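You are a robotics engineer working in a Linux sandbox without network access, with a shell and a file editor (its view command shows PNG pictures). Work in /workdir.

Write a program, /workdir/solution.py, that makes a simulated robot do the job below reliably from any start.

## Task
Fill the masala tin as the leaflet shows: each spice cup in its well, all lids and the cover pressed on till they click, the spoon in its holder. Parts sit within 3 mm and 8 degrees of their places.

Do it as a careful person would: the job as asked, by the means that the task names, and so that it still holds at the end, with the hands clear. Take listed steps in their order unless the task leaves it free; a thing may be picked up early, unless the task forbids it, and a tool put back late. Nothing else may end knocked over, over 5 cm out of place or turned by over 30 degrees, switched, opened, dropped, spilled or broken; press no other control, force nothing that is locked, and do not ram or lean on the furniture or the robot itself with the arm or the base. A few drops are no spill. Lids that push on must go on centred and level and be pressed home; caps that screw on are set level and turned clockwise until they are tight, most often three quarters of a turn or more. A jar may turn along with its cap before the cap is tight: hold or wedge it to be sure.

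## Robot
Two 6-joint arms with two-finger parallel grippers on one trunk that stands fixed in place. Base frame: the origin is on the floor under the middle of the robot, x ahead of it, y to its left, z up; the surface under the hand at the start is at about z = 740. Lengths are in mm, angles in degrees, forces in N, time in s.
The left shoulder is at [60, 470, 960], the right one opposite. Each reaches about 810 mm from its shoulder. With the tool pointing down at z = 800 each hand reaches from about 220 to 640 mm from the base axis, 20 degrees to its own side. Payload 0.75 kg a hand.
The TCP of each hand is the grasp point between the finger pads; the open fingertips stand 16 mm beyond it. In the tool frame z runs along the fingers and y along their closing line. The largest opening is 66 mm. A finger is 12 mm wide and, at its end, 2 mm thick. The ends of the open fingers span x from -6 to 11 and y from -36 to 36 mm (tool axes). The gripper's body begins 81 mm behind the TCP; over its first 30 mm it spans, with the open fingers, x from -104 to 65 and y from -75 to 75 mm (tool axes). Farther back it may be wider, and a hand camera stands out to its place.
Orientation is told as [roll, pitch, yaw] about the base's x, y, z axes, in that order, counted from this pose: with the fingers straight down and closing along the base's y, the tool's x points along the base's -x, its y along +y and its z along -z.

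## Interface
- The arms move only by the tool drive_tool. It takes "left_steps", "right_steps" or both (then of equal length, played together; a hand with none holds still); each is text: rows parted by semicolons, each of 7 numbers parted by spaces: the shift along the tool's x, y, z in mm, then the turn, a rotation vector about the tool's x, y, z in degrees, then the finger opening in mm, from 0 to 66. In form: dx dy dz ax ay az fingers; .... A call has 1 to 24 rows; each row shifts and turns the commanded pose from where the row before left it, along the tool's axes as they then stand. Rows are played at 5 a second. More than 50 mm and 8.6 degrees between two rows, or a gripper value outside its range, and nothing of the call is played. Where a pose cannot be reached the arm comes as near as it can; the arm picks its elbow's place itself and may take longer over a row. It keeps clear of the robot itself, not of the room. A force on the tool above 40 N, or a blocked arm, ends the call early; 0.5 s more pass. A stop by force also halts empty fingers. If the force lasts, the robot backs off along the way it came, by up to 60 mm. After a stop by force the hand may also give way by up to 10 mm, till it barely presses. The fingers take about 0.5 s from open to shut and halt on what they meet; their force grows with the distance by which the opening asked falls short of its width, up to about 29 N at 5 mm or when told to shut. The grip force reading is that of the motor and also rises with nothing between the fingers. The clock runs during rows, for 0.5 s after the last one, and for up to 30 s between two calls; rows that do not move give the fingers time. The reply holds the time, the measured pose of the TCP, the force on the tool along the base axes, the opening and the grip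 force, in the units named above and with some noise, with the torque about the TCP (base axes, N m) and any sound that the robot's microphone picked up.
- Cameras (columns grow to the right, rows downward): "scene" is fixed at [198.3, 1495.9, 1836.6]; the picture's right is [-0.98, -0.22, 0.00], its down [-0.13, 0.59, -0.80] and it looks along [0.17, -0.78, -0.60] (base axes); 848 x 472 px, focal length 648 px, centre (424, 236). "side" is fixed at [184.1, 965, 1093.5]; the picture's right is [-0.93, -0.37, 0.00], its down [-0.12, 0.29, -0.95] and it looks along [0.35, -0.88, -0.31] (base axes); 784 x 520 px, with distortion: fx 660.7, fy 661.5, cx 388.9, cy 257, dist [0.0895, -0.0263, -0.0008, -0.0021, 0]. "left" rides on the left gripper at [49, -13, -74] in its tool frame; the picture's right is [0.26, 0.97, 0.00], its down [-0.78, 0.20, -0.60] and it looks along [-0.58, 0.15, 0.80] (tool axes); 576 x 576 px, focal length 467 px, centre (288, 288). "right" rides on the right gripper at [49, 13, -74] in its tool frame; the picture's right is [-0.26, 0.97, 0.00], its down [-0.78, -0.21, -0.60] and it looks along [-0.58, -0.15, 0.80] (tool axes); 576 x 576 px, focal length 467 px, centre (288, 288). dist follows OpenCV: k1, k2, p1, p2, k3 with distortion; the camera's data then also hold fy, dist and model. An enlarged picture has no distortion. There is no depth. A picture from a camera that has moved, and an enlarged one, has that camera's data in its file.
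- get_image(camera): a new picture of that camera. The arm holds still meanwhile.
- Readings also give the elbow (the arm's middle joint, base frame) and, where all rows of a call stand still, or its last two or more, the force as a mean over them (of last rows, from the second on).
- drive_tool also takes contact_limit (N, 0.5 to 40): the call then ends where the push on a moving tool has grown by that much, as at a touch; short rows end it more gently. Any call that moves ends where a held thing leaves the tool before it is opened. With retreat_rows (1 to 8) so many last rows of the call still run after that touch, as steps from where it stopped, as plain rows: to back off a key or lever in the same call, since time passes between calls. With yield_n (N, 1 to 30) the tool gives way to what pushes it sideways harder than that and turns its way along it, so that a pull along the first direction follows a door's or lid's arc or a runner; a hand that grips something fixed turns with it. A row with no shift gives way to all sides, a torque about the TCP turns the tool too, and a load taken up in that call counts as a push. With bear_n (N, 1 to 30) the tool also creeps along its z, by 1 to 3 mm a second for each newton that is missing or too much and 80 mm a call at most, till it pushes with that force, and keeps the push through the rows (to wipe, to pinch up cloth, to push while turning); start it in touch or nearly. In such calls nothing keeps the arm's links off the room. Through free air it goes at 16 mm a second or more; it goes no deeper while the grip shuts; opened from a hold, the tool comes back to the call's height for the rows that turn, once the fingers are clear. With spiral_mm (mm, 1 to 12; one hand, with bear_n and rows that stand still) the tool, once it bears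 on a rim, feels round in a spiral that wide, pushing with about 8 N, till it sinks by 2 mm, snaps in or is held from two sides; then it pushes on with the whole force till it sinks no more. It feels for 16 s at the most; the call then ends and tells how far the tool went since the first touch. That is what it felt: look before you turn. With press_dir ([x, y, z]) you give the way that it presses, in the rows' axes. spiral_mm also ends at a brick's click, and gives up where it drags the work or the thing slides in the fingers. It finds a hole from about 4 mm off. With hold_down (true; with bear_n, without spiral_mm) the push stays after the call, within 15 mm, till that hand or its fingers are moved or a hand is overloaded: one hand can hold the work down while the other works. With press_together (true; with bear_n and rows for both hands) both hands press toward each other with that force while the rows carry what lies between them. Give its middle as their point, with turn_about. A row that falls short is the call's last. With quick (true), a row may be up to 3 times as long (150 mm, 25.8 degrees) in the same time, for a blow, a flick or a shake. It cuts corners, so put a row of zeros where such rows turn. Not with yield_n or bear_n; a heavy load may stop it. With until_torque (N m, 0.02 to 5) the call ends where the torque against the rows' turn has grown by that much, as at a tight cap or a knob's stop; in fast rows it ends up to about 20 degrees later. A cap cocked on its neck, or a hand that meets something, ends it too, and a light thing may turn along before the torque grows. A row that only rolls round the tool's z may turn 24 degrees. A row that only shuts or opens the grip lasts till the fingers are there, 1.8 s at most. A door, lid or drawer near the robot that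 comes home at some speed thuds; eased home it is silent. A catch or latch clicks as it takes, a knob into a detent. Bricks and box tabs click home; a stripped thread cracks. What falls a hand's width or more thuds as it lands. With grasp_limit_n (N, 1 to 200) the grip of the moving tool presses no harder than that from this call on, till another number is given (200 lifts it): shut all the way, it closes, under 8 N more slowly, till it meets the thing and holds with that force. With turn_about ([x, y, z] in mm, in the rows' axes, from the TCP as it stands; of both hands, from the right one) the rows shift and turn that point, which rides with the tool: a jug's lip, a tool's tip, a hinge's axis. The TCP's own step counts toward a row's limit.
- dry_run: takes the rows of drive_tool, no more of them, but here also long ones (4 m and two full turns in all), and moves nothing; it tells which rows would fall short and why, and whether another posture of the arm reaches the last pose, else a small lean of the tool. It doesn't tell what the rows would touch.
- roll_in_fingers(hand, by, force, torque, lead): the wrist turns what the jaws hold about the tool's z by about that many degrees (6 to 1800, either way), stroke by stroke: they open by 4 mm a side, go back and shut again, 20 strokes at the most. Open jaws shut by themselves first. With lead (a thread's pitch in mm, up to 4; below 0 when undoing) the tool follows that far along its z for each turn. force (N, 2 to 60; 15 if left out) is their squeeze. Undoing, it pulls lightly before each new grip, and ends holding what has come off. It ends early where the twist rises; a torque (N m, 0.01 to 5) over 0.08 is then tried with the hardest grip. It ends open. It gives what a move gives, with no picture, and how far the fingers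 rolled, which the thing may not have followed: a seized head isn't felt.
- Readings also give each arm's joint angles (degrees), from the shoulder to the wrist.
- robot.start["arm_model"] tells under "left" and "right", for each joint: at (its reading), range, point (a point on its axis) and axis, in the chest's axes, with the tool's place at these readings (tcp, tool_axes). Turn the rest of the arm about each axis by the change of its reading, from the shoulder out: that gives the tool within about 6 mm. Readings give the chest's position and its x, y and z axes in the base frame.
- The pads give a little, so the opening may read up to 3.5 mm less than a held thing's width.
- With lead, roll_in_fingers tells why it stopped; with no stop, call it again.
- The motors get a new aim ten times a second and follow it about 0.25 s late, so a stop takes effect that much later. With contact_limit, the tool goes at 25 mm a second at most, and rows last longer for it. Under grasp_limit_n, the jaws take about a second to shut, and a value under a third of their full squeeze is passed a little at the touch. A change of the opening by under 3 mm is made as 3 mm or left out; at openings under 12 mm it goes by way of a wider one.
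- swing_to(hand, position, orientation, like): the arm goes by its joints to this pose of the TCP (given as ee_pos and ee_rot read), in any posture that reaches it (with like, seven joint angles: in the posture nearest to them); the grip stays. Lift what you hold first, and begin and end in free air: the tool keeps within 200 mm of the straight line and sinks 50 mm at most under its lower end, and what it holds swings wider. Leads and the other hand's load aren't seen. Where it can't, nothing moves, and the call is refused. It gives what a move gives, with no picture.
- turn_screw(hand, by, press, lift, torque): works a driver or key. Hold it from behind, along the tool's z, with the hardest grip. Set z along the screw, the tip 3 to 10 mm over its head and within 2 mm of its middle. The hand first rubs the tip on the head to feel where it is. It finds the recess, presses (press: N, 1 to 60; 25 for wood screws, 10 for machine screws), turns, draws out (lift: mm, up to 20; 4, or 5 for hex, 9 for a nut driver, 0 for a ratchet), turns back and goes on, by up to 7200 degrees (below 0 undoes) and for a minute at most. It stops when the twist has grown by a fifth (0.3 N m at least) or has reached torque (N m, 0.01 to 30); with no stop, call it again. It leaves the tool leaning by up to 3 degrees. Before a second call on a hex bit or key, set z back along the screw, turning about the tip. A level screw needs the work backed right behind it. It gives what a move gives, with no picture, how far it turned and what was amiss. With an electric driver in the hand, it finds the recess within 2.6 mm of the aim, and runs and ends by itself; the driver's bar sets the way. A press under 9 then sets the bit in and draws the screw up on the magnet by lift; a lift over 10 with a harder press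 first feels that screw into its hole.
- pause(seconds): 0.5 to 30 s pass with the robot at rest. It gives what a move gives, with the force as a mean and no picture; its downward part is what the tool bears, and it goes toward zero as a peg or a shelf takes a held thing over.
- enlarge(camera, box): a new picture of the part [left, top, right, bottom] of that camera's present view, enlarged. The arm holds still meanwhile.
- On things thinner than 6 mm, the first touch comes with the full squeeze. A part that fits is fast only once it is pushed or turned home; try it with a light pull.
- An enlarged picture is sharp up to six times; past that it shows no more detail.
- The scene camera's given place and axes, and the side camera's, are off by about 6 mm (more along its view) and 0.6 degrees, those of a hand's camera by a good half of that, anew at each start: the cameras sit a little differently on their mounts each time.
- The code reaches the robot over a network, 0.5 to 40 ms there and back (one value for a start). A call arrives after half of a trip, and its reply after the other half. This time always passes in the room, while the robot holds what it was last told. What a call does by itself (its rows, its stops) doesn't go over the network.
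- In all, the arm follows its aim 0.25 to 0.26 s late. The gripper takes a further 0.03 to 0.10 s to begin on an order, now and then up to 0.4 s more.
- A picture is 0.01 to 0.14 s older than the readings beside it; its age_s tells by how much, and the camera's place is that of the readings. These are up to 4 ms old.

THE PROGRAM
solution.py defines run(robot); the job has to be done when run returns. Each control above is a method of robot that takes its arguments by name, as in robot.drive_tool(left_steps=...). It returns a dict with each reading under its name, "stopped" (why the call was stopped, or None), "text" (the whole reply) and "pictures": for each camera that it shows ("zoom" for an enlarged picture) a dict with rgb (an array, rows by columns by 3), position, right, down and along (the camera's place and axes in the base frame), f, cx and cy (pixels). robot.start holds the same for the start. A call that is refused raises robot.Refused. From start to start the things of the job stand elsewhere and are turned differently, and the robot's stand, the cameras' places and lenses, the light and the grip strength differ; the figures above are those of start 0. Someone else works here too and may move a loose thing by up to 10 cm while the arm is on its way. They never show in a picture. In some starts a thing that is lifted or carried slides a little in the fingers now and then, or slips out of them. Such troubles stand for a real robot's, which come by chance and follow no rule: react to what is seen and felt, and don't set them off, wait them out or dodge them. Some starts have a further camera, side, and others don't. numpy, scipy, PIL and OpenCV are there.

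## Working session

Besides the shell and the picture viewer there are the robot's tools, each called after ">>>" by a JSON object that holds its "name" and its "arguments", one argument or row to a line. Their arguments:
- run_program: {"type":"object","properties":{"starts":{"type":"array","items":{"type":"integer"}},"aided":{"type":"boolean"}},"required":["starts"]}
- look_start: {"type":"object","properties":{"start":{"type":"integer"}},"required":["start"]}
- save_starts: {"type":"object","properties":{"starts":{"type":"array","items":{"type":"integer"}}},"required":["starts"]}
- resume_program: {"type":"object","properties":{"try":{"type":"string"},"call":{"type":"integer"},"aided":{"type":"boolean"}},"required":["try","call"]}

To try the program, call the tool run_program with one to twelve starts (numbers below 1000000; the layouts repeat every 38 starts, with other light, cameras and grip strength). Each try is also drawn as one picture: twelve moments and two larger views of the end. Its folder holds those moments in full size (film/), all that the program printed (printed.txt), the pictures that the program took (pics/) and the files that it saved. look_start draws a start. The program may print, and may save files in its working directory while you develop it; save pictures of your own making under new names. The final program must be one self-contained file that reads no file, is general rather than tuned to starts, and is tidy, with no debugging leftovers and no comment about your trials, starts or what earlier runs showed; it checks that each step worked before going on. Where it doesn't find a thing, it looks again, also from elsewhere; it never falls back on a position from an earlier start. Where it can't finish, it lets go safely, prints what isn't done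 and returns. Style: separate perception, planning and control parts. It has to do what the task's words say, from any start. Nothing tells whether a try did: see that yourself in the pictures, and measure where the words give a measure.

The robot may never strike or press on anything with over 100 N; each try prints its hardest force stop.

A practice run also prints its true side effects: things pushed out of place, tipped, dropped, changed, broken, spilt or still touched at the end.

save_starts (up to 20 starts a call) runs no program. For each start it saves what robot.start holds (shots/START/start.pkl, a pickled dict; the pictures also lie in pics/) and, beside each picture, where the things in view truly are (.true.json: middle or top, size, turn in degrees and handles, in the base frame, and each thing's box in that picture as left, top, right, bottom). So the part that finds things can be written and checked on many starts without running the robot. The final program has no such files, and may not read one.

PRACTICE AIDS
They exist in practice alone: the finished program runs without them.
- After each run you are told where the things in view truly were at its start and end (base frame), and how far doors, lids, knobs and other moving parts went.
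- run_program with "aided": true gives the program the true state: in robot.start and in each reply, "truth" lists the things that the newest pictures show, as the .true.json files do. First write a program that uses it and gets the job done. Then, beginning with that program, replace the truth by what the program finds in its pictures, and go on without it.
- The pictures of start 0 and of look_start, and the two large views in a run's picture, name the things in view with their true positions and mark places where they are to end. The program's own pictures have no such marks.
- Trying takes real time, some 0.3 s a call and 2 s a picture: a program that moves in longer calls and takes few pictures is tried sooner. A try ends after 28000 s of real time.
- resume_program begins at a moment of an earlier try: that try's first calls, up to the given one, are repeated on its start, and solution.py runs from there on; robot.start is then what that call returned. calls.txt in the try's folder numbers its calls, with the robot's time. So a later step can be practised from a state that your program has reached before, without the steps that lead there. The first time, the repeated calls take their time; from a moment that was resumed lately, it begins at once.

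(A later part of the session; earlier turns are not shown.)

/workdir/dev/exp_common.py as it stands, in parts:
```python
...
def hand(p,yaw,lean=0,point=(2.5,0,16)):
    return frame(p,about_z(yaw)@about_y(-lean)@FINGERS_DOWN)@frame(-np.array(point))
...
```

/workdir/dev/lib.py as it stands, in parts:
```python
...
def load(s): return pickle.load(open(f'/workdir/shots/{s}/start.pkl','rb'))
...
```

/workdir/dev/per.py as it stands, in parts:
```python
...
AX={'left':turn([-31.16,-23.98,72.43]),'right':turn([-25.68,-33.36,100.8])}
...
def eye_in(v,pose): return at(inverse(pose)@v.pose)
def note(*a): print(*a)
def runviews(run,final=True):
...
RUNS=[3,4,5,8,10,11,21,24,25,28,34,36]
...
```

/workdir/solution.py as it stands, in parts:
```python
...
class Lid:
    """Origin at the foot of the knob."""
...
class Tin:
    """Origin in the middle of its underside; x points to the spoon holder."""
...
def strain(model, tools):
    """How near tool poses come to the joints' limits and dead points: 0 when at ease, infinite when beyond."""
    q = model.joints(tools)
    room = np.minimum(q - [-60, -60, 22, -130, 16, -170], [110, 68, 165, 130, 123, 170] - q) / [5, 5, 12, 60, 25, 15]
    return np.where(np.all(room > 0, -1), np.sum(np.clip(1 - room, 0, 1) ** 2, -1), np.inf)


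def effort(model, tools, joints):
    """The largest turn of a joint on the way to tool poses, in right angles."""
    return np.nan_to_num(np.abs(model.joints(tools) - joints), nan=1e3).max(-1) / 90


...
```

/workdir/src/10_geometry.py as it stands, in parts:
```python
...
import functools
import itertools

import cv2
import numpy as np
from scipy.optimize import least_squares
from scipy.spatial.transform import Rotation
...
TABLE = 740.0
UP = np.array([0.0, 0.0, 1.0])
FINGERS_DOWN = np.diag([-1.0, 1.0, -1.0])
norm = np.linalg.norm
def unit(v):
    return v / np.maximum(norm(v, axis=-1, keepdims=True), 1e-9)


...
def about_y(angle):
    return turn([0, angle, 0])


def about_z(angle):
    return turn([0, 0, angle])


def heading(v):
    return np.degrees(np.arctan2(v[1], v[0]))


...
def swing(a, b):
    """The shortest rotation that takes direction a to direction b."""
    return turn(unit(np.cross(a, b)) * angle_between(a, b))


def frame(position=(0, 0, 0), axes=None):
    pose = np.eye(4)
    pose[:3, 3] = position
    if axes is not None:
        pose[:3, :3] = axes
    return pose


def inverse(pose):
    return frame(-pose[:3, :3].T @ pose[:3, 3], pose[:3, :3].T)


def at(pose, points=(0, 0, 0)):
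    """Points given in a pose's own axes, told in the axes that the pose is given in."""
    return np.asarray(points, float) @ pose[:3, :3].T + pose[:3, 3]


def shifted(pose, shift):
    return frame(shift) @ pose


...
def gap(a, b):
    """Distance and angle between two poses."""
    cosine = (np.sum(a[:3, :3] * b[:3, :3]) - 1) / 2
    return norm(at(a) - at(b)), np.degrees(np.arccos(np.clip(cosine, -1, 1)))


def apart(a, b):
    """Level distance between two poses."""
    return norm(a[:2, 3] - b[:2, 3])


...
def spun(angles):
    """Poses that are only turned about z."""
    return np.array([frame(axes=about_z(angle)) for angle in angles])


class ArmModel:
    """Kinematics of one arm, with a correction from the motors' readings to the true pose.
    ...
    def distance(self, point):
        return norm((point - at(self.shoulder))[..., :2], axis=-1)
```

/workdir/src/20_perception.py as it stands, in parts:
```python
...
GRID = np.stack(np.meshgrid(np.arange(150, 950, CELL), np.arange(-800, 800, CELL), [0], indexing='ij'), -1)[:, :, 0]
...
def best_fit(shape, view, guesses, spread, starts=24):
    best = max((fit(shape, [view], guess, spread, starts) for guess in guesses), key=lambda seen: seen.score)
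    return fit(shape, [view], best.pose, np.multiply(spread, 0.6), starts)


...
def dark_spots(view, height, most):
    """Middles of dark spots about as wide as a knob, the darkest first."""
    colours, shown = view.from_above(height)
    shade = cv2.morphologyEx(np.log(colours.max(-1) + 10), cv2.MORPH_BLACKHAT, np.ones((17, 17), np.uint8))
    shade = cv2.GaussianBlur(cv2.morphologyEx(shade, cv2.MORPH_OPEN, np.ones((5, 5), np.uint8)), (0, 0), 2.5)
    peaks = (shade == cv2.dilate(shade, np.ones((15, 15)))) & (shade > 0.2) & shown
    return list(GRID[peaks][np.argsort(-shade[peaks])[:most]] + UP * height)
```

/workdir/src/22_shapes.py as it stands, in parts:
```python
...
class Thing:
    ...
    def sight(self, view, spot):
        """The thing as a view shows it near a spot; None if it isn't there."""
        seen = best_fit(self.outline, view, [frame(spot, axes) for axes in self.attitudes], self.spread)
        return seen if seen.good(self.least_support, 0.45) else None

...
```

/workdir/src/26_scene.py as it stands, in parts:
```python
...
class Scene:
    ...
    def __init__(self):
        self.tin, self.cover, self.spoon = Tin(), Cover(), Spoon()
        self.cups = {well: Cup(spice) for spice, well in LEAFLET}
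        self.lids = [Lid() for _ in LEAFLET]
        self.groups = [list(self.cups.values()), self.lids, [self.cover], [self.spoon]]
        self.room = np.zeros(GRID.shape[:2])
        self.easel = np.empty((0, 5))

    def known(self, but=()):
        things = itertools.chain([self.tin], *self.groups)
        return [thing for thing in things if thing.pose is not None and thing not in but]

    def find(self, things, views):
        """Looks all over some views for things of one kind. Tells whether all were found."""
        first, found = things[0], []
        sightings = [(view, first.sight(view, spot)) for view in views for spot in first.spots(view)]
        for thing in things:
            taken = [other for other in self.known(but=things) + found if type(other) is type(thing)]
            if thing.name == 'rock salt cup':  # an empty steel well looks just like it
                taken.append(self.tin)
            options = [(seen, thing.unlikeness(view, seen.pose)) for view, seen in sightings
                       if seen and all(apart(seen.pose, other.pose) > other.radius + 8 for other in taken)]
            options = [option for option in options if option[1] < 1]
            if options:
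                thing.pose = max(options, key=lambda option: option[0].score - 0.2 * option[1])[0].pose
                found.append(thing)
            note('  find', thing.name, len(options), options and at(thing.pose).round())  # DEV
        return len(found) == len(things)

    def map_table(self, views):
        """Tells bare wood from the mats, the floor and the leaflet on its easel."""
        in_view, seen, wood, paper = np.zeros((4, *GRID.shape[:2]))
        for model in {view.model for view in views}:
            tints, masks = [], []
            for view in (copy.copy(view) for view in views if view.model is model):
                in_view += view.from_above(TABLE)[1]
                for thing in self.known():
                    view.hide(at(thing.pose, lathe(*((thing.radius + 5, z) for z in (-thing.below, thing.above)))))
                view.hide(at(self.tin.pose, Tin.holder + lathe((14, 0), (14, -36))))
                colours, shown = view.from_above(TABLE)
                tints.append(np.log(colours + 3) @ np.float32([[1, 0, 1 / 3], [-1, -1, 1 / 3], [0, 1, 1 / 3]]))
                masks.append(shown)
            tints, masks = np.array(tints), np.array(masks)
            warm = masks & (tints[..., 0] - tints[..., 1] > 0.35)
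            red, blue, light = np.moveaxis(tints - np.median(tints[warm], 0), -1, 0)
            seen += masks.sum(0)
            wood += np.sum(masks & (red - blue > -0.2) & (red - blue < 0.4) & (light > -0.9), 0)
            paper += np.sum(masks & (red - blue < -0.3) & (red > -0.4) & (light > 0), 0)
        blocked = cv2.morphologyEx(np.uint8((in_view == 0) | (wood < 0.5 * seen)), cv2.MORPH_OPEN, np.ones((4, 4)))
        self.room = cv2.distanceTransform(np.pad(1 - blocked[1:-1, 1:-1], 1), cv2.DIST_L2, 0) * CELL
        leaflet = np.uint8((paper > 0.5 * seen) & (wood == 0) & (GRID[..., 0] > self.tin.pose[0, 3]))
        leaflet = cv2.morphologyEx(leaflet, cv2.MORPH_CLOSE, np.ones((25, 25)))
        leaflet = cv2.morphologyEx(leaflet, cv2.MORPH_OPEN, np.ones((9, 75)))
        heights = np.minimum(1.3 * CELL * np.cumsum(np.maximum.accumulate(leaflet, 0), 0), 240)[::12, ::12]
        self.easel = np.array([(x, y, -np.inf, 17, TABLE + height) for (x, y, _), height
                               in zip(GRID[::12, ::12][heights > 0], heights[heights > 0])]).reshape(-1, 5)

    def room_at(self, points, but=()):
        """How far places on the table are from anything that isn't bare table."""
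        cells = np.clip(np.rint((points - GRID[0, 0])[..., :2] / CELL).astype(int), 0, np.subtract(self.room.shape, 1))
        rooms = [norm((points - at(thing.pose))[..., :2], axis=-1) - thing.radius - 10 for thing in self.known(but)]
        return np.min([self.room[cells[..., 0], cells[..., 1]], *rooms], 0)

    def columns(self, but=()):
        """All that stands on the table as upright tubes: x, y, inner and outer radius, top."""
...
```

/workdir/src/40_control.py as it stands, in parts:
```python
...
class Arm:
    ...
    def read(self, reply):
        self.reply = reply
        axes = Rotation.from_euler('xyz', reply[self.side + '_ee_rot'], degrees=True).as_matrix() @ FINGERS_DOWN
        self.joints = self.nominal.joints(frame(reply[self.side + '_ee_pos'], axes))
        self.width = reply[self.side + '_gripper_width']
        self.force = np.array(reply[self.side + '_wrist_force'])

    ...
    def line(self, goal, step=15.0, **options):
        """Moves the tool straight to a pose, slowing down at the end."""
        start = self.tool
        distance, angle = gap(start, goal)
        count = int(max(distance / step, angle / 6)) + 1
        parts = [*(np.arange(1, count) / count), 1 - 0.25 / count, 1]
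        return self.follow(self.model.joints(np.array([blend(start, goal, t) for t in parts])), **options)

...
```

View /workdir/dev/v/z.png

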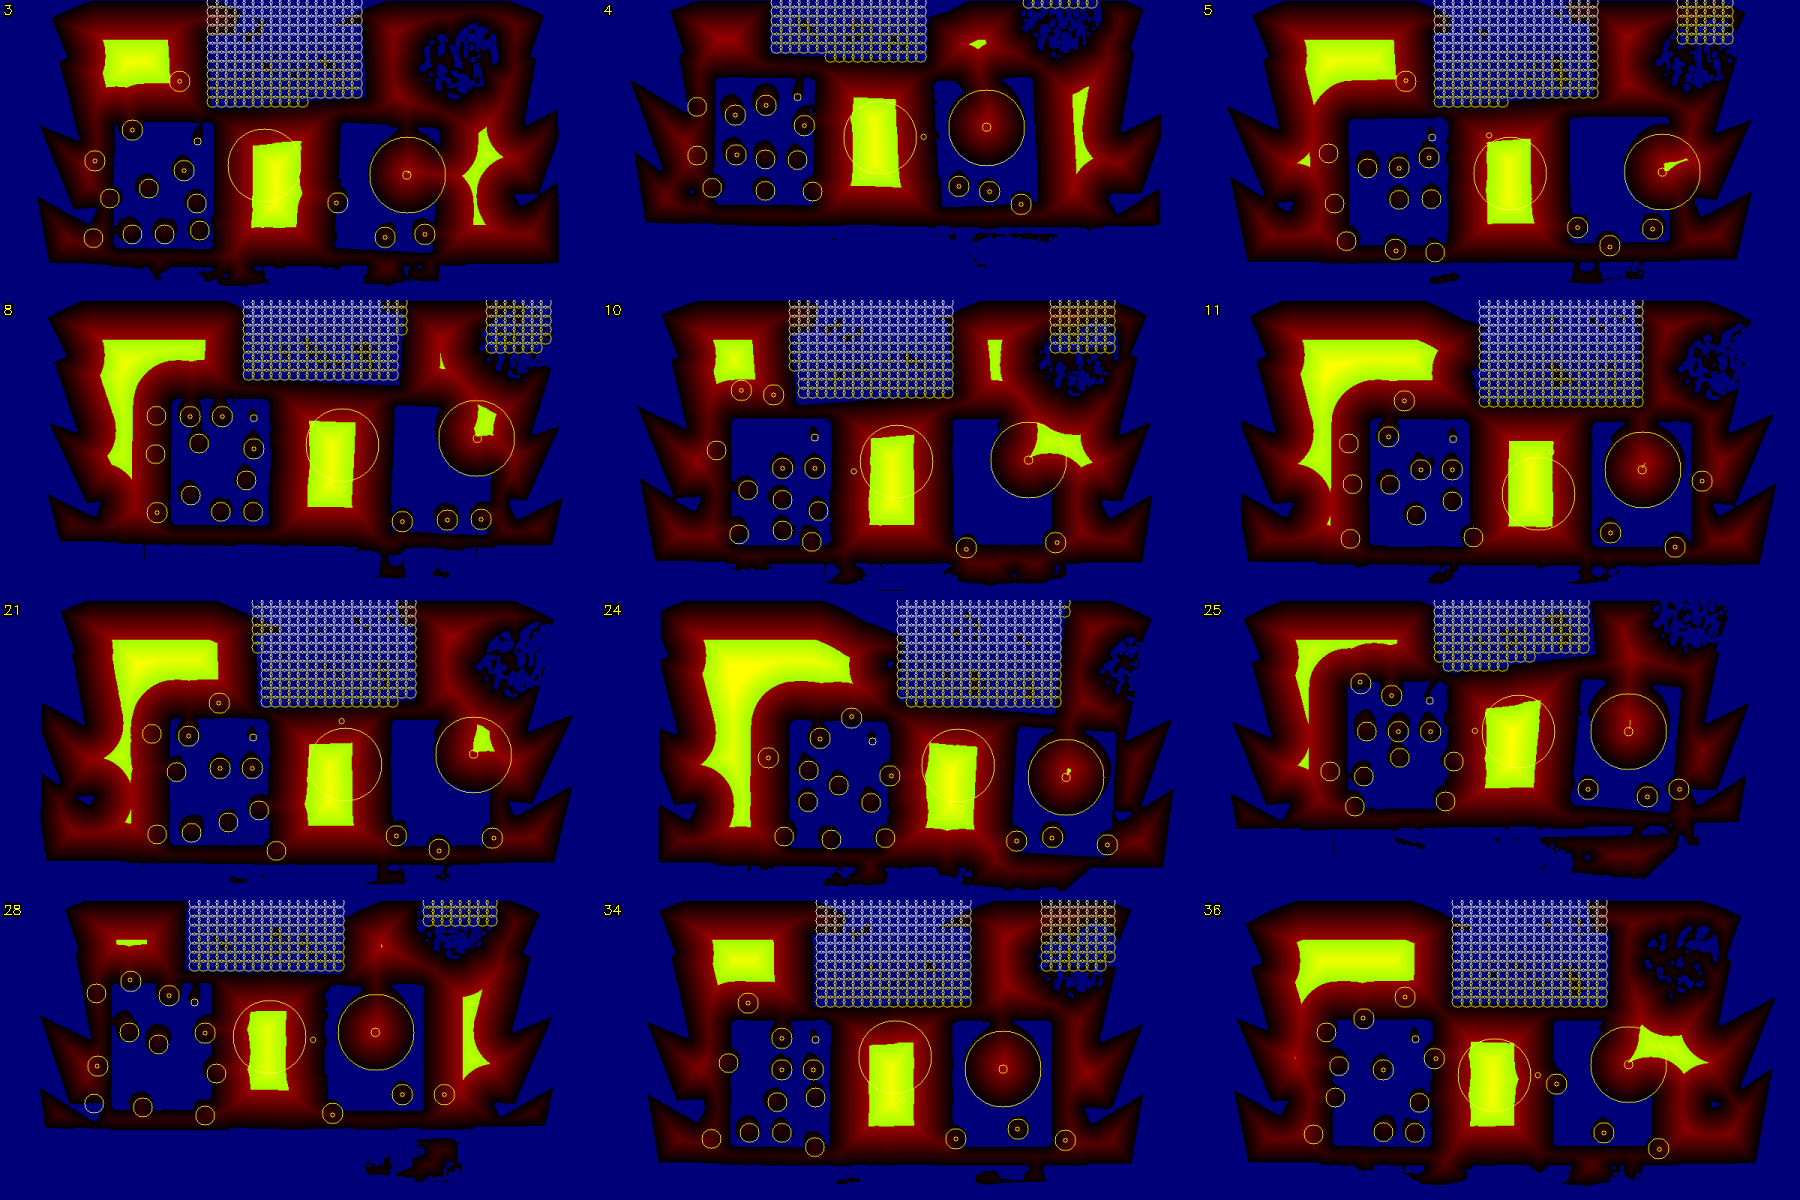

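```bash
cd /workdir && python - <<'E'
p='/workdir/src/26_scene.py'; s=open(p).read()
s=s.replace("""        self.room = cv2.distanceTransform""","""        blocked[:np.argmax(blocked[:, np.abs(GRID[0, :, 1]) < 550].mean(1) < 0.25)] = 1  # before the table's edge
        self.room = cv2.distanceTransform""")
s=s.replace("""            options = [(seen, thing.unlikeness(view, seen.pose)) for view, seen in sightings
                       if seen and all(apart(seen.pose, other.pose) > other.radius + 8 for other in taken)]
            options = [option for option in options if option[1] < 1]
            if options:
                thing.pose = max(options, key=lambda option: option[0].score - 0.2 * option[1])[0].pose
""","""            options = {}
            for view, seen in sightings:
                if seen and all(apart(seen.pose, other.pose) > other.radius + 8 for other in taken):
                    unlikeness = thing.unlikeness(view, seen.pose)
                    if unlikeness < 1:
                        options[seen] = seen.score - 0.2 * unlikeness - gap(view.pose, seen.pose)[0] / 2500
            if options:
                thing.pose = max(options, key=options.get).pose
""")
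open(p,'w').write(s)
p='/workdir/src/20_perception.py'; s=open(p).read()
s=s.replace("cv2.MORPH_OPEN, np.ones((5, 5), np.uint8)), (0, 0), 2.5)","cv2.MORPH_OPEN, np.ones((4, 4), np.uint8)), (0, 0), 2.5)")
open(p,'w').write(s)
E
cat > src/30_planning.py <<'E'
# =============================================================================
# Planning
# =============================================================================

TRAVEL_HEIGHT = TABLE + 100  # above all things of the job
FINGERTIPS = np.array([2.5, 0.0, 16.0])


class Handling(NamedTuple):
    height: float  # of the grip, from the thing's origin
    bite: float  # how far the fingertips reach past the grip
    width: float  # the opening as it reads while the thing is held
    opening: float  # on the way to the grip
    release: float  # the opening that lets go
    squeeze: float  # N
    entry: float  # how far the thing sinks from the mouth of its seat
    press: float  # N at the most, until it clicks


HANDLING = {Cup: Handling(-5, 6, 53, 66, 58, 14, 12, 0), Lid: Handling(10.8, 8, 13.5, 40, 26, 200, 6, 28),
            Cover: Handling(16, 13, 23, 50, 45, 200, 12, 32), Spoon: Handling(64, 8, 4, 34, 24, 200, 32, 0)}


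def hand_spheres(opening):
    """The hand as spheres in the tool's axes: x, y, z and radius."""
    finger = [(2.5 + side * (4 + flare * h), opening / 2 + 1 + back * h, 16 - h, 1)
              for h in (0, 5, 10, 18, 26, 34, 42) for side in (-1, 1) for flare, back in ((0.33, 0), (0.2, 0.47))]
    half = np.array(finger + [(0, opening / 2 + 16, -60, 30), (0, 55, -104, 40), (0, 20, -104, 40), (45, 15, -88, 30)])
    return np.vstack([half, half * [1, -1, 1, 1], (-50, 0, -112, 32), (-84, 0, -112, 32), (0, 0, -150, 58),
                      (0, 0, -200, 58)])


def spheres_at(tools, spheres):
    return np.swapaxes(tools[..., :3, :3] @ spheres[:, :3].T + tools[..., :3, 3:], -1, -2)


def crowding(columns, tools, opening):
    """0 where the hand is well clear of the table and of some columns, and the more the nearer it comes."""
    spheres = hand_spheres(opening)
    x, y, z = np.moveaxis(spheres_at(tools, spheres), -1, 0)
    clear = z - TABLE - 2
    for column_x, column_y, inner, outer, top in columns:
        if x.min() - 160 < column_x < x.max() + 160 and y.min() - 160 < column_y < y.max() + 160:
            out = np.hypot(x - column_x, y - column_y)
            beside, over = np.maximum(out - outer, inner - out), z - top
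            away = np.hypot(np.maximum(beside, 0), np.maximum(over, 0)) + np.minimum(np.maximum(beside, over), 0)
            clear = np.minimum(clear, away)
    least = np.min(clear - spheres[:, 3], -1)
    return (np.maximum(6 - least, 0) / 4) ** 2 + np.maximum(14 - least, 0) / 40


def strain(model, tools):
    """How near tool poses come to the joints' limits and dead points: 0 when at ease, infinite when beyond."""
    q = model.joints(tools)
    room = np.minimum(q - [-60, -60, 22, -130, 16, -168], [110, 68, 165, 130, 123, 168] - q) / [5, 5, 16, 60, 25, 15]
    return np.where(np.all(room > 0, -1), np.sum(np.clip(1 - room, 0, 1) ** 2, -1), np.inf)


def effort(model, tools, joints):
    """The largest turn of a joint on the way to tool poses, in right angles."""
    return np.nan_to_num(np.abs(model.joints(tools) - joints), nan=1e3).max(-1) / 90


def awkwardness(arm, columns, tools, opening):
    """The cost of working at tool poses and of coming down to them."""
    model = arm.model
    return (strain(model, tools) + strain(model, shifted(tools, UP * 90)) + crowding(columns, tools, opening)
            + 0.1 * effort(model, tools, arm.joints))


def backed_off(tools):
    """Where the hand stands to look at what it is going to grip at these poses."""
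    return shifted(tools, UP * 45) @ frame([0, 0, -55])


class Grips:
    """The ways to hold a thing: the fingers close level across it, and the hand leans about their closing line."""

    def __init__(self, thing):
        self.thing, self.handling = thing, HANDLING[type(thing)]
        self.round = not isinstance(thing, Spoon)
        if self.round:
            leans = np.arange(-48, 49, 4)
            sides, self.costs = 0 * leans, (leans / np.where(leans > 0, 40, 30)) ** 2
        else:  # flat on the bowl, with the camera low enough to see the handle
            leans, sides = np.array(list(itertools.product(range(-48, 9, 4), (0, 180)))).T
            self.costs = (leans / 50) ** 2
        pads = frame(UP * self.handling.bite - FINGERTIPS)
        self.tools = np.array([frame(UP * self.handling.height, about_z(side) @ about_y(lean) @ FINGERS_DOWN) @ pads
                               for lean, side in zip(leans, sides)])

    def picking(self, arm, scene):
        """For each grip: its cost where the thing lies, and the tool's pose. Shutting fingers turn the spoon."""
        spins = np.arange(0, 360, 6) if self.round else np.arange(-36, 37, 4)
        tools = (self.thing.pose @ spun(spins))[:, None] @ self.tools
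        costs = awkwardness(arm, scene.columns(but=[self.thing]), tools, self.handling.opening) + self.costs
        costs += strain(arm.model, backed_off(tools)) + (0 if self.round else (spins[:, None] / 36) ** 2)
        return costs.min(0), tools[costs.argmin(0), np.arange(len(self.tools))]

    def placing(self, arm, scene, seat, held=None):
        """For each grip, or for the way the thing is held: the cost at a seat, and the turn on it."""
        spins = np.arange(-180, 180, 4)
        tools = (seat @ spun(spins))[:, None] @ (self.tools if held is None else inverse(held)[None])
        costs = awkwardness(arm, scene.columns(but=[self.thing, *scene.under(seat)]), tools, self.handling.release)
        if self.round:  # from the outer side the camera sees more of the tin
            costs -= tools[..., :2, 0] @ (at(seat) - at(scene.tin.pose))[:2].clip(-62, 62) / 400
        else:
            costs += np.minimum((spins / 4) ** 2, 8 + np.abs(spins) / 90)[:, None]
        return costs.min(0), spins[costs.argmin(0)]

    def best(self, arm, scene, seat):
        """The cost of bringing the thing to a seat with an arm, the tool's pose to grip it, and its pose in the hand."""
        costs, tools = self.picking(arm, scene)
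        costs = costs + self.placing(arm, scene, seat)[0]
        i = np.argmin(costs)
        return costs[i], tools[i], inverse(self.tools[i])


def share_out(arms, scene, lids, seats):
    """For each seat the lid that suits it best, all in all."""
    costs = np.full((len(seats), len(lids)), 1e3)
    for arm in arms:
        picking = np.array([Grips(lid).picking(arm, scene)[0] for lid in lids])
        placing = np.array([Grips(Lid()).placing(arm, scene, seat)[0] for seat in seats])
        costs = np.minimum(costs, np.min(placing[:, None] + picking, -1))
    note('lid costs', costs.round(1))  # DEV
    return {seat: lids[lid] for seat, lid in zip(*linear_sum_assignment(costs))}


def viewpoints(model, target, distances, pixel=(288, 200), focal=467.0):
    """Tool poses from which the hand's camera has a point at a pixel, and their lines of sight."""
    ray = model.mount[:3, :3] @ unit(np.r_[np.subtract(pixel, 288), focal])
    angles = list(itertools.product(range(-48, 49, 8), range(-24, 25, 12), range(0, 360, 15)))
    turns = np.tile(frame(target), (len(angles), 1, 1))
    turns[:, :3, :3] = Rotation.from_euler('yxz', angles, degrees=True).as_matrix() @ FINGERS_DOWN
    tools = np.vstack([turns @ frame(-at(model.mount) - ray * distance) for distance in distances])
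    tools = tools[np.isfinite(strain(model, tools))]
    return tools, tools[:, :3, :3] @ ray


def lift_needed(scene, tools, spheres):
    """By how much tool poses have to be raised for the hand and its load to pass over everything."""
    x, y, z = np.moveaxis(spheres_at(tools, spheres), -1, 0)
    needed = np.full(z.shape, TRAVEL_HEIGHT)
    for column_x, column_y, _, outer, top in scene.easel[scene.easel[:, 0] < x.max() + 100]:
        near = np.hypot(x - column_x, y - column_y) < outer + spheres[:, 3] + 10
        needed[near] = np.maximum(needed[near], top + 10)
    return np.max(needed + spheres[:, 3] - z, -1).clip(0)


def route(model, scene, start, goal, spheres, held=None):
    """Joint positions from one place to another: high enough, and with a held thing upright."""
    count = int(np.abs(goal - start).max() / 2) + 2
    tools = np.array([model.tool(start + (goal - start) * t) for t in np.linspace(0, 1, count + 1)])
    if held is not None:
        wrists = [at(tool, -UP * model.HAND) for tool in tools]
        tools = np.array([frame(wrist, swing((tool @ held)[:3, 2], UP) @ tool[:3, :3]) @ frame(UP * model.HAND)
                          for tool, wrist in zip(tools, wrists)])
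    tools[:, 2, 3] += lift_needed(scene, tools, spheres)
    tools = np.array([model.tool(start), *tools, model.tool(goal)])
    joints = model.joints(tools)
    usable = np.isfinite(joints).all(1)
    tools, joints = tools[usable], np.clip(joints[usable], model.LOWEST + 1.5, model.HIGHEST - 1.5)
    rows = np.cumsum([0] + [max(distance / 36, angle / 7.5) for distance, angle in map(gap, tools, tools[1:])])
    count = int(rows[-1]) + 1
    marks = np.r_[0.4, np.arange(1, count), count - 0.3, count] / count * rows[-1]
    return np.array([np.interp(marks, rows, column) for column in joints.T]).T


def better_place_for_tin(models, scene):
    """The spot, with a clear straight way to it, where the arms reach the tin best; None if it may stay."""
    here = at(scene.tin.pose)
    spots = np.vstack([here, GRID[::2, ::2][norm(GRID[::2, ::2, :2] - here[:2], axis=-1) < 300] + UP * TABLE])
    ways = here + np.linspace(0, 1, 16)[:, None, None] * (spots - here)
    holder = at(scene.tin.pose, Tin.holder) - here
    room = np.minimum(scene.room_at(ways, but=[scene.tin]) - Tin.radius,
                      scene.room_at(ways + holder, but=[scene.tin]) - 8)
    free = (room[-1] > 12) & np.all(room >= np.minimum(room[0] - 2, 12), 0)
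    left, right = (model.distance(spots) for model in models)
    costs = np.hypot(np.maximum(left - 500, 0), np.maximum(right - 540, 0)) + 0.02 * norm(spots - here, axis=1)
    best = np.argmin(np.where(free, costs, np.inf))
    note('tin place', here, spots[best], costs[0], costs[best], left[best], right[best])  # DEV
    return spots[best] if free[best] and costs[0] > costs[best] + 25 else None


def drag_poses(arm, scene, spot):
    """Cost, start and end of a stroke in which the narrow fingers pull the tin to a spot by its inner wall."""
    tin = scene.tin
    stroke = frame(at(tin.pose), about_z(heading(spot - at(tin.pose))))
    hands = [(abs(lean) / 15, about_z(side) @ about_y(lean) @ FINGERS_DOWN)
             for lean in range(-20, 21, 5) for side in (0, 180)]
    starts = np.array([stroke @ frame([70, 0, 48], axes) @ frame(-FINGERTIPS) for _, axes in hands])
    ends = shifted(starts, spot - at(tin.pose) + 16 * stroke[:3, 0])
    costs = [cost for cost, _ in hands] + awkwardness(arm, scene.columns(), starts, 14) + strain(arm.model, ends)
    i = np.argmin(costs)
    return costs[i], starts[i], ends[i]


E
python - <<'E'
p='/workdir/src/10_geometry.py'; s=open(p).read()
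s=s.replace("import itertools\n","import itertools\nimport re\nfrom typing import NamedTuple\n").replace("import least_squares","import least_squares, linear_sum_assignment")
open(p,'w').write(s)
p='/workdir/src/26_scene.py'; s=open(p).read()
s=s.replace('''    def find(self''','''    def under(self, seat):
        return [cup for cup in self.cups.values() if cup.pose is not None and apart(cup.pose, seat) < 10]

    def find(self''')
open(p,'w').write(s)
E
cd dev && cat > t.py <<'E'
from per import *
import per,sys
per.note=lambda *a:0
class A:
    def __init__(s,side): s.model=ArmModel(side,AX[side]); s.joints=np.array([17,-14,104,0,105,0.]); s.side=side
arms=[A('left'),A('right')]
def lean(h): return round(np.degrees(np.arcsin(h[0,2])))
for s in RUNS:
    S=pickle.load(open('scene%d.pkl'%s,'rb')); t0=time.time(); spot=better_place_for_tin([a.model for a in arms],S); out='%d %s->%s drag %s|'%(s,at(S.tin.pose)[:2].round(),spot[:2].round(),np.array([drag_poses(a,S,spot)[0] for a in arms]).round(1))
    S.tin.pose[:3,3]=spot
    def do(t,seat):
        r=[Grips(t).best(a,S,seat) for a in arms]; k=int(r[1][0]<r[0][0]); t.pose=seat; return ' %s%d:%.1f'%('lr'[k],lean(r[k][2]),r[k][0])
    for w,c in S.cups.items(): out+=do(c,S.tin.pose@frame(Tin.wells[w]+UP*40))
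    seats=[S.tin.pose@frame(w+UP*43) for w in Tin.wells]; out+=' |'
    for w,l in share_out(arms,S,[l for l in S.lids if l.pose is not None],seats).items(): out+=do(l,seats[w])
    out+=' |'+do(S.cover,S.tin.pose@frame(UP*66))+do(S.spoon,S.tin.pose@frame([116,0,4])); print(out,'%.0fs'%(time.time()-t0))
E
python t.py
```

```text
3 [509.  95.]->[378.  44.] drag [0.1 inf]| l0:0.1 l16:0.3 l4:0.3 l4:0.2 l8:0.2 l16:0.4 l-8:1.2 | r-8:0.3 r8:0.0 r4:0.0 l32:1.0 l0:0.0 l0:-0.0 l0:-0.0 | r12:0.3 l0:0.3 14s
4 [582.  54.]->[458.  28.] drag [1.9 inf]| l8:0.2 l4:0.1 l16:0.5 l24:0.6 l24:2.2 l4:0.2 l-8:1.1 | l-8:0.2 r16:0.3 l20:0.4 l-4:0.0 l0:-0.0 r-8:0.1 r-4:0.0 | r20:0.5 l-36:2.6 12s
5 [487. -26.]->[358.  24.] drag [0.5 1. ]| l4:0.1 l8:0.1 l8:0.2 l4:0.2 l4:0.3 l16:0.4 l-8:1.2 | l40:2.0 l12:0.3 l0:-0.0 l0:-0.0 r0:-0.0 r8:0.0 r16:0.3 | r-4:0.2 l-16:0.5 14s
8 [ 564. -113.]->[430. -28.] drag [inf 1.2]| l12:0.3 l28:0.6 l28:2.9 r28:1.8 l4:0.2 l0:0.2 l28:2.9 | l-12:0.4 r4:-0.0 r4:0.0 r8:0.1 l16:0.4 l-8:0.1 l4:0.1 | r-4:0.2 l-36:10.4 14s
10 [520.  10.]->[358.  24.] drag [0.8 1.8]| l0:0.1 l16:0.2 l4:0.2 l12:0.3 l4:0.2 l16:0.4 l-4:1.9 | l0:-0.0 l20:0.4 r8:0.1 r12:0.1 l24:0.6 l0:-0.0 | r-4:0.2 l-4:0.3 13s
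11 [ 434. -102.]->[358. -72.] drag [1.5 0.1]| l-12:0.3 l4:0.1 l0:0.2 r4:0.3 l28:1.1 l28:3.1 l24:2.9 | l-12:0.3 l24:0.6 l-4:0.0 l0:-0.0 r0:0.0 r4:-0.0 r12:0.1 | r0:0.1 l-40:11.8 14s
21 [ 511. -121.]->[386. -40.] drag [inf 0.1]| l8:0.3 l8:0.5 l0:0.2 r8:0.3 l24:1.1 l28:1.3 r24:2.2 | l-8:0.3 l28:0.7 l0:-0.0 l0:-0.0 r4:0.0 r4:-0.0 r20:0.5 | r0:0.1 l-36:11.3 17s
24 [ 509. -155.]->[ 366. -100.] drag [inf 0.1]| l20:0.5 l-32:2.7 l-36:4.1 r4:0.2 l-8:0.5 l-4:0.3 r20:2.3 | l40:1.4 r8:0.0 r4:0.2 r8:0.1 r4:0.1 l-8:0.1 l-8:0.1 | r0:0.1 l-32:11.1 14s
25 [600. -50.]->[458. -52.] drag [inf 1.6]| l24:0.6 l-36:2.3 l16:2.5 l-4:0.5 l28:3.1 l-36:2.6 l-40:6.7 | l48:2.0 l-8:0.1 l-16:0.4 r0:-0.0 r0:-0.0 r16:0.2 l24:0.6 | r-4:0.2 l-40:11.3 12s
28 [585.  80.]->[450.  64.] drag [0.9 inf]| l0:0.1 l8:0.1 l12:0.4 l12:0.4 l20:0.6 l12:0.3 l-8:1.1 | l44:1.6 r20:0.6 l20:0.4 l8:0.1 l0:-0.0 l0:0.1 r-8:0.1 | r28:0.8 l-28:11.0 14s
34 [530.  12.]->[378.  24.] drag [0.9 2.6]| l12:0.3 l16:0.3 l8:0.3 l12:0.4 l4:0.2 l16:0.4 l-8:1.2 | l-12:0.4 r0:-0.0 r4:0.0 r12:0.2 l0:0.0 l0:-0.0 l0:-0.0 | r-8:0.2 l0:0.4 16s
36 [483.  16.]->[354.  40.] drag [0.1 1.8]| l0:0.1 l8:0.1 l8:0.3 l16:0.4 l4:0.3 l16:0.4 l-8:1.1 | l-8:0.3 r12:0.3 l24:0.7 l16:0.3 l0:-0.0 r4:0.0 r0:-0.0 | r-8:0.2 l-16:1.0 13s
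```

```bash
cd /workdir && python - <<'E'
p='/workdir/src/26_scene.py'; s=open(p).read()
s=s.replace("""        blocked[:np.argmax(blocked[:, np.abs(GRID[0, :, 1]) < 550].mean(1) < 0.25)] = 1  # before the table's edge
""","""        edge = np.argmax(blocked[:, np.abs(GRID[0, :, 1]) < 550].mean(1) < 0.25)
        self.edge = GRID[edge, 0, 0]
        blocked[:edge + 8] = 0
""")
s=s.replace("        self.room = np.zeros(GRID.shape[:2])\n","        self.edge = np.inf  # x of the table's near edge\n        self.room = np.zeros(GRID.shape[:2])\n")
s=s.replace('''from anything that isn't bare table."""''','''from the mats and from all else on it."""''').replace("- thing.radius - 10 for","- thing.radius - 8 for")
open(p,'w').write(s)
p='/workdir/src/30_planning.py'; s=open(p).read()
s=s.replace("free = (room[-1] > 12) & np.all(room >= np.minimum(room[0] - 2, 12), 0)","free = (spots[:, 0] > scene.edge + Tin.radius) & (room[-1] > 10) & np.all(room >= np.minimum(room[0] - 2, 10), 0)")
s=s.replace('''    model = arm.model
    return (strain(model, tools) + strain(model, shifted(tools, UP * 90)) + crowding(columns, tools, opening)
            + 0.1 * effort(model, tools, arm.joints))
''','''    model = arm.model
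    costs = strain(model, tools) + strain(model, shifted(tools, UP * 90)) + 0.1 * effort(model, tools, arm.joints)
    within = np.isfinite(costs)
    if within.any():
        costs[within] += crowding(columns, tools[within], opening)
    return costs
''')
s=s.replace('''    press: float  # N at the most, until it clicks
''','''    drop: float  # how far above its seat it is let go
    press: float  # N at the most, until it clicks
''')
s=s.replace('''{Cup: Handling(-5, 6, 53, 66, 58, 14, 12, 0), Lid: Handling(10.8, 8, 13.5, 40, 26, 200, 6, 28),
            Cover: Handling(16, 13, 23, 50, 45, 200, 12, 32), Spoon: Handling(64, 8, 4, 34, 24, 200, 32, 0)}''','''{Cup: Handling(-5, 6, 53, 66, 58, 14, 12, 2, 0), Lid: Handling(10.8, 8, 13.5, 40, 26, 200, 6, 0, 28),
            Cover: Handling(16, 13, 23, 50, 45, 200, 12, 0, 32), Spoon: Handling(64, 8, 4, 34, 24, 200, 32, 6, 0)}''')
s=s.replace("tools = (seat @ spun(spins))[:, None] @ (self.tools if held is None else inverse(held)[None])","seats = shifted(seat, UP * self.handling.drop) @ spun(spins)\n        tools = seats[:, None] @ (self.tools if held is None else inverse(held)[None])")
open(p,'w').write(s)
E
cd dev && cat > t.py <<'E'
from per import *
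import per,sys
per.note=lambda *a:0
class A:
    def __init__(s,side): s.model=ArmModel(side,AX[side]); s.joints=np.array([17,-14,104,0,105,0.]); s.side=side
arms=[A('left'),A('right')]
def lean(h): return round(np.degrees(np.arcsin(h[0,2])))
for s in RUNS:
    S=pickle.load(open('scene%d.pkl'%s,'rb')); V=runviews('012_start%d'%s); S.map_table([V[i] for i in range(10)]); t0=time.time(); out='%d %s'%(s,at(S.tin.pose)[:2].round())
    def drag():
        ins=[t for t in S.known() if apart(t.pose,S.tin.pose)<90]; P=[t.pose for t in ins]
        for t in ins[1:]: t.pose=None
        spot=better_place_for_tin([a.model for a in arms],S); o=''
        for t,p in zip(ins,P): t.pose=p
        if spot is not None:
            o=' ->%s%.1f'%(spot[:2].round(),min(drag_poses(a,S,spot)[0] for a in arms)); d=spot-at(S.tin.pose)
            for t in ins: t.pose=shifted(t.pose,d)
        return o
    def do(t,seat):
        r=[Grips(t).best(a,S,seat) for a in arms]; k=int(r[1][0]<r[0][0]); t.pose=seat; return ' %s%d:%.1f'%('lr'[k],lean(r[k][2]),r[k][0])
    for w,c in S.cups.items(): out+=drag(); out+=do(c,S.tin.pose@frame(Tin.wells[w]+UP*40))
    out+=drag(); seats=[S.tin.pose@frame(w+UP*43) for w in Tin.wells]; out+=' |'
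    for w,l in share_out(arms,S,[l for l in S.lids if l.pose is not None],seats).items(): out+=do(l,seats[w])
    out+=drag(); out+=' |'+do(S.cover,S.tin.pose@frame(UP*66))+do(S.spoon,S.tin.pose@frame([116,0,4])); print(out,'%.0fs'%(time.time()-t0))
E
python t.py
```

```text
3 [509.  95.] ->[342.  28.]0.1 l0:0.1 l16:0.3 l8:0.3 l8:0.2 l8:0.2 l16:0.4 l-12:0.9 | l32:1.0 r-4:0.1 r4:-0.0 r8:0.1 l0:0.0 l0:-0.0 l0:-0.0 | r-4:0.2 l4:0.3 6s
4 [582.  54.] ->[450.  24.]2.1 l8:0.2 l4:0.1 l16:0.4 l24:0.6 l24:1.4 l4:0.2 l-12:0.8 | l-8:0.2 r16:0.3 l16:0.3 l0:0.0 l0:-0.0 r-8:0.1 r0:-0.0 | r20:0.5 l-40:1.3 5s
5 [487. -26.] ->[354.  24.]0.5 l4:0.1 l8:0.1 l8:0.2 l8:0.2 l8:0.3 l12:0.4 l-8:1.0 | l40:2.0 l12:0.3 l0:-0.0 l0:-0.0 r0:-0.0 r8:0.0 r16:0.3 | r-4:0.2 l-16:0.5 7s
8 [ 564. -113.] ->[398. -28.]0.6 l8:0.3 l24:0.5 l28:1.0 r28:1.2 l4:0.2 l4:0.2 l12:2.2 | l-8:0.2 r4:-0.0 r4:0.0 r4:0.1 l16:0.3 l4:0.1 l-8:0.1 | r0:0.1 l-28:3.0 5s
10 [520.  10.] ->[346.  24.]0.8 l0:0.1 l16:0.2 l4:0.2 l12:0.3 l8:0.2 l16:0.4 l-4:1.7 | l0:-0.0 l20:0.4 r8:0.1 r12:0.1 l24:0.6 l0:-0.0 | r-4:0.1 l0:0.3 6s
11 [ 434. -102.] ->[346. -72.]0.1 l-12:0.3 l4:0.1 l4:0.2 r4:0.3 ->[346. -28.]0.2 l-16:0.8 l16:0.5 l-12:0.9 | l0:0.1 l24:0.5 l0:-0.0 l0:-0.0 r4:-0.0 r0:0.0 r12:0.1 | r0:0.1 l-28:10.4 7s
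21 [ 511. -121.] ->[386. -36.]0.1 l8:0.3 l12:0.5 l4:0.2 r8:0.3 l20:0.8 l28:0.9 l12:2.2 | l-8:0.2 l28:0.7 l0:-0.0 l0:-0.0 r4:0.0 r4:-0.0 r20:0.5 | r0:0.1 l-28:10.5 7s
24 [ 509. -155.] ->[ 346. -100.]0.1 l16:0.4 l32:1.5 l32:2.9 r0:0.2 l-4:0.4 l-4:0.3 r20:2.3 | l40:1.4 r8:0.0 r8:0.1 r4:0.1 r4:0.1 l-4:0.1 l-8:0.1 | r0:0.1 l-36:9.5 6s
25 [600. -50.] ->[446. -44.]1.7 l20:0.5 l28:1.0 l-12:0.7 l-4:0.4 l28:2.5 l28:1.1 l-36:4.2 | l48:2.0 l-4:0.0 l-12:0.2 r0:-0.0 r0:-0.0 r12:0.2 l24:0.6 | r-4:0.2 l-44:10.4 5s
28 [585.  80.] ->[442.  60.]1.0 l0:0.1 l8:0.1 l8:0.3 l12:0.3 l20:0.5 l12:0.3 l-12:0.8 | l44:1.6 r20:0.5 l20:0.4 l8:0.1 l0:0.1 l0:-0.0 r-8:0.1 | r24:0.6 l-28:10.8 5s
34 [530.  12.] ->[346.  24.]0.9 l12:0.2 l16:0.3 l4:0.3 l16:0.3 l4:0.2 l16:0.3 l-12:0.9 | l-12:0.4 r0:-0.0 r4:-0.0 r8:0.2 l0:-0.0 l0:-0.0 l0:-0.0 | r-4:0.1 l0:0.3 7s
36 [483.  16.] ->[346.  36.]0.1 l0:0.1 l8:0.1 l8:0.3 l16:0.4 l8:0.2 l16:0.3 l-8:1.0 | l-8:0.3 r12:0.3 l24:0.7 l16:0.3 l0:-0.0 r4:0.0 r0:-0.0 | r-4:0.2 l-16:0.9 7s
```

```bash
cd /workdir/dev && cat > t2.py <<'E'
from per import *
for s in RUNS:
    S=pickle.load(open('scene%d.pkl'%s,'rb')); V=runviews('012_start%d'%s); o='%d survey %.0f'%(s,heading(S.spoon.pose[:3,0]))
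    for i in (15,16):
        v=V[i]; f=S.spoon.sight(v,at(S.spoon.pose)); F=[best_fit(S.spoon.outline,v,[frame(at(S.spoon.pose),about_z(a))],[5,5,3,1.5,1.5,8],150) for a in (-90,90)]
        o+=' | eye %s %s %s'%(unit(eye_in(v,F[0].pose)-UP*63).round(2),np.array([f.support for f in F]),f and round(heading(f.pose[:3,0])))
    print(o)
E
python t2.py
```

```text
3 survey 90 | eye [ 0.01 -0.06  1.  ] [0.4  0.33] None | eye [-0.34  0.59  0.73] [0.68 0.55] -89
4 survey -85 | eye [ 0.04 -0.12  0.99] [0.45 0.38] None | eye [-0.61  0.12  0.79] [0.64 0.52] -90
5 survey -102 | eye [ 0.05 -0.12  0.99] [0.44 0.37] None | eye [-0.62  0.22  0.75] [0.59 0.53] -91
8 survey -84 | eye [ 0.03 -0.17  0.98] [0.48 0.38] -91 | eye [-0.65  0.21  0.73] [0.63 0.54] -91
10 survey 92 | eye [ 0.06 -0.09  0.99] [0.41 0.34] None | eye [-0.56  0.34  0.76] [0.65 0.49] -89
11 survey 94 | eye [-0.07  0.1   0.99] [0.48 0.39] -90 | eye [ 0.51 -0.39  0.76] [0.68 0.62] -92
21 survey 98 | eye [ 0.05 -0.17  0.98] [0.47 0.36] None | eye [-0.41  0.42  0.81] [0.66 0.52] -90
24 survey -97 | eye [-0.03 -0.08  1.  ] [0.39 0.3 ] None | eye [-0.57  0.36  0.74] [0.61 0.5 ] -91
25 survey -78 | eye [-0.03 -0.16  0.99] [0.44 0.35] None | eye [ 0.56 -0.51  0.66] [0.67 0.61] -93
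28 survey 96 | eye [ 0.09 -0.02  1.  ] [0.4  0.37] None | eye [-0.68  0.08  0.73] [0.6  0.53] -92
34 survey -100 | eye [ 0.06 -0.06  1.  ] [0.46 0.36] -90 | eye [-0.53  0.36  0.77] [0.64 0.49] -90
36 survey 91 | eye [-0.08  0.12  0.99] [0.44 0.34] None | eye [ 0.61 -0.29  0.74] [0.67 0.54] -88
```

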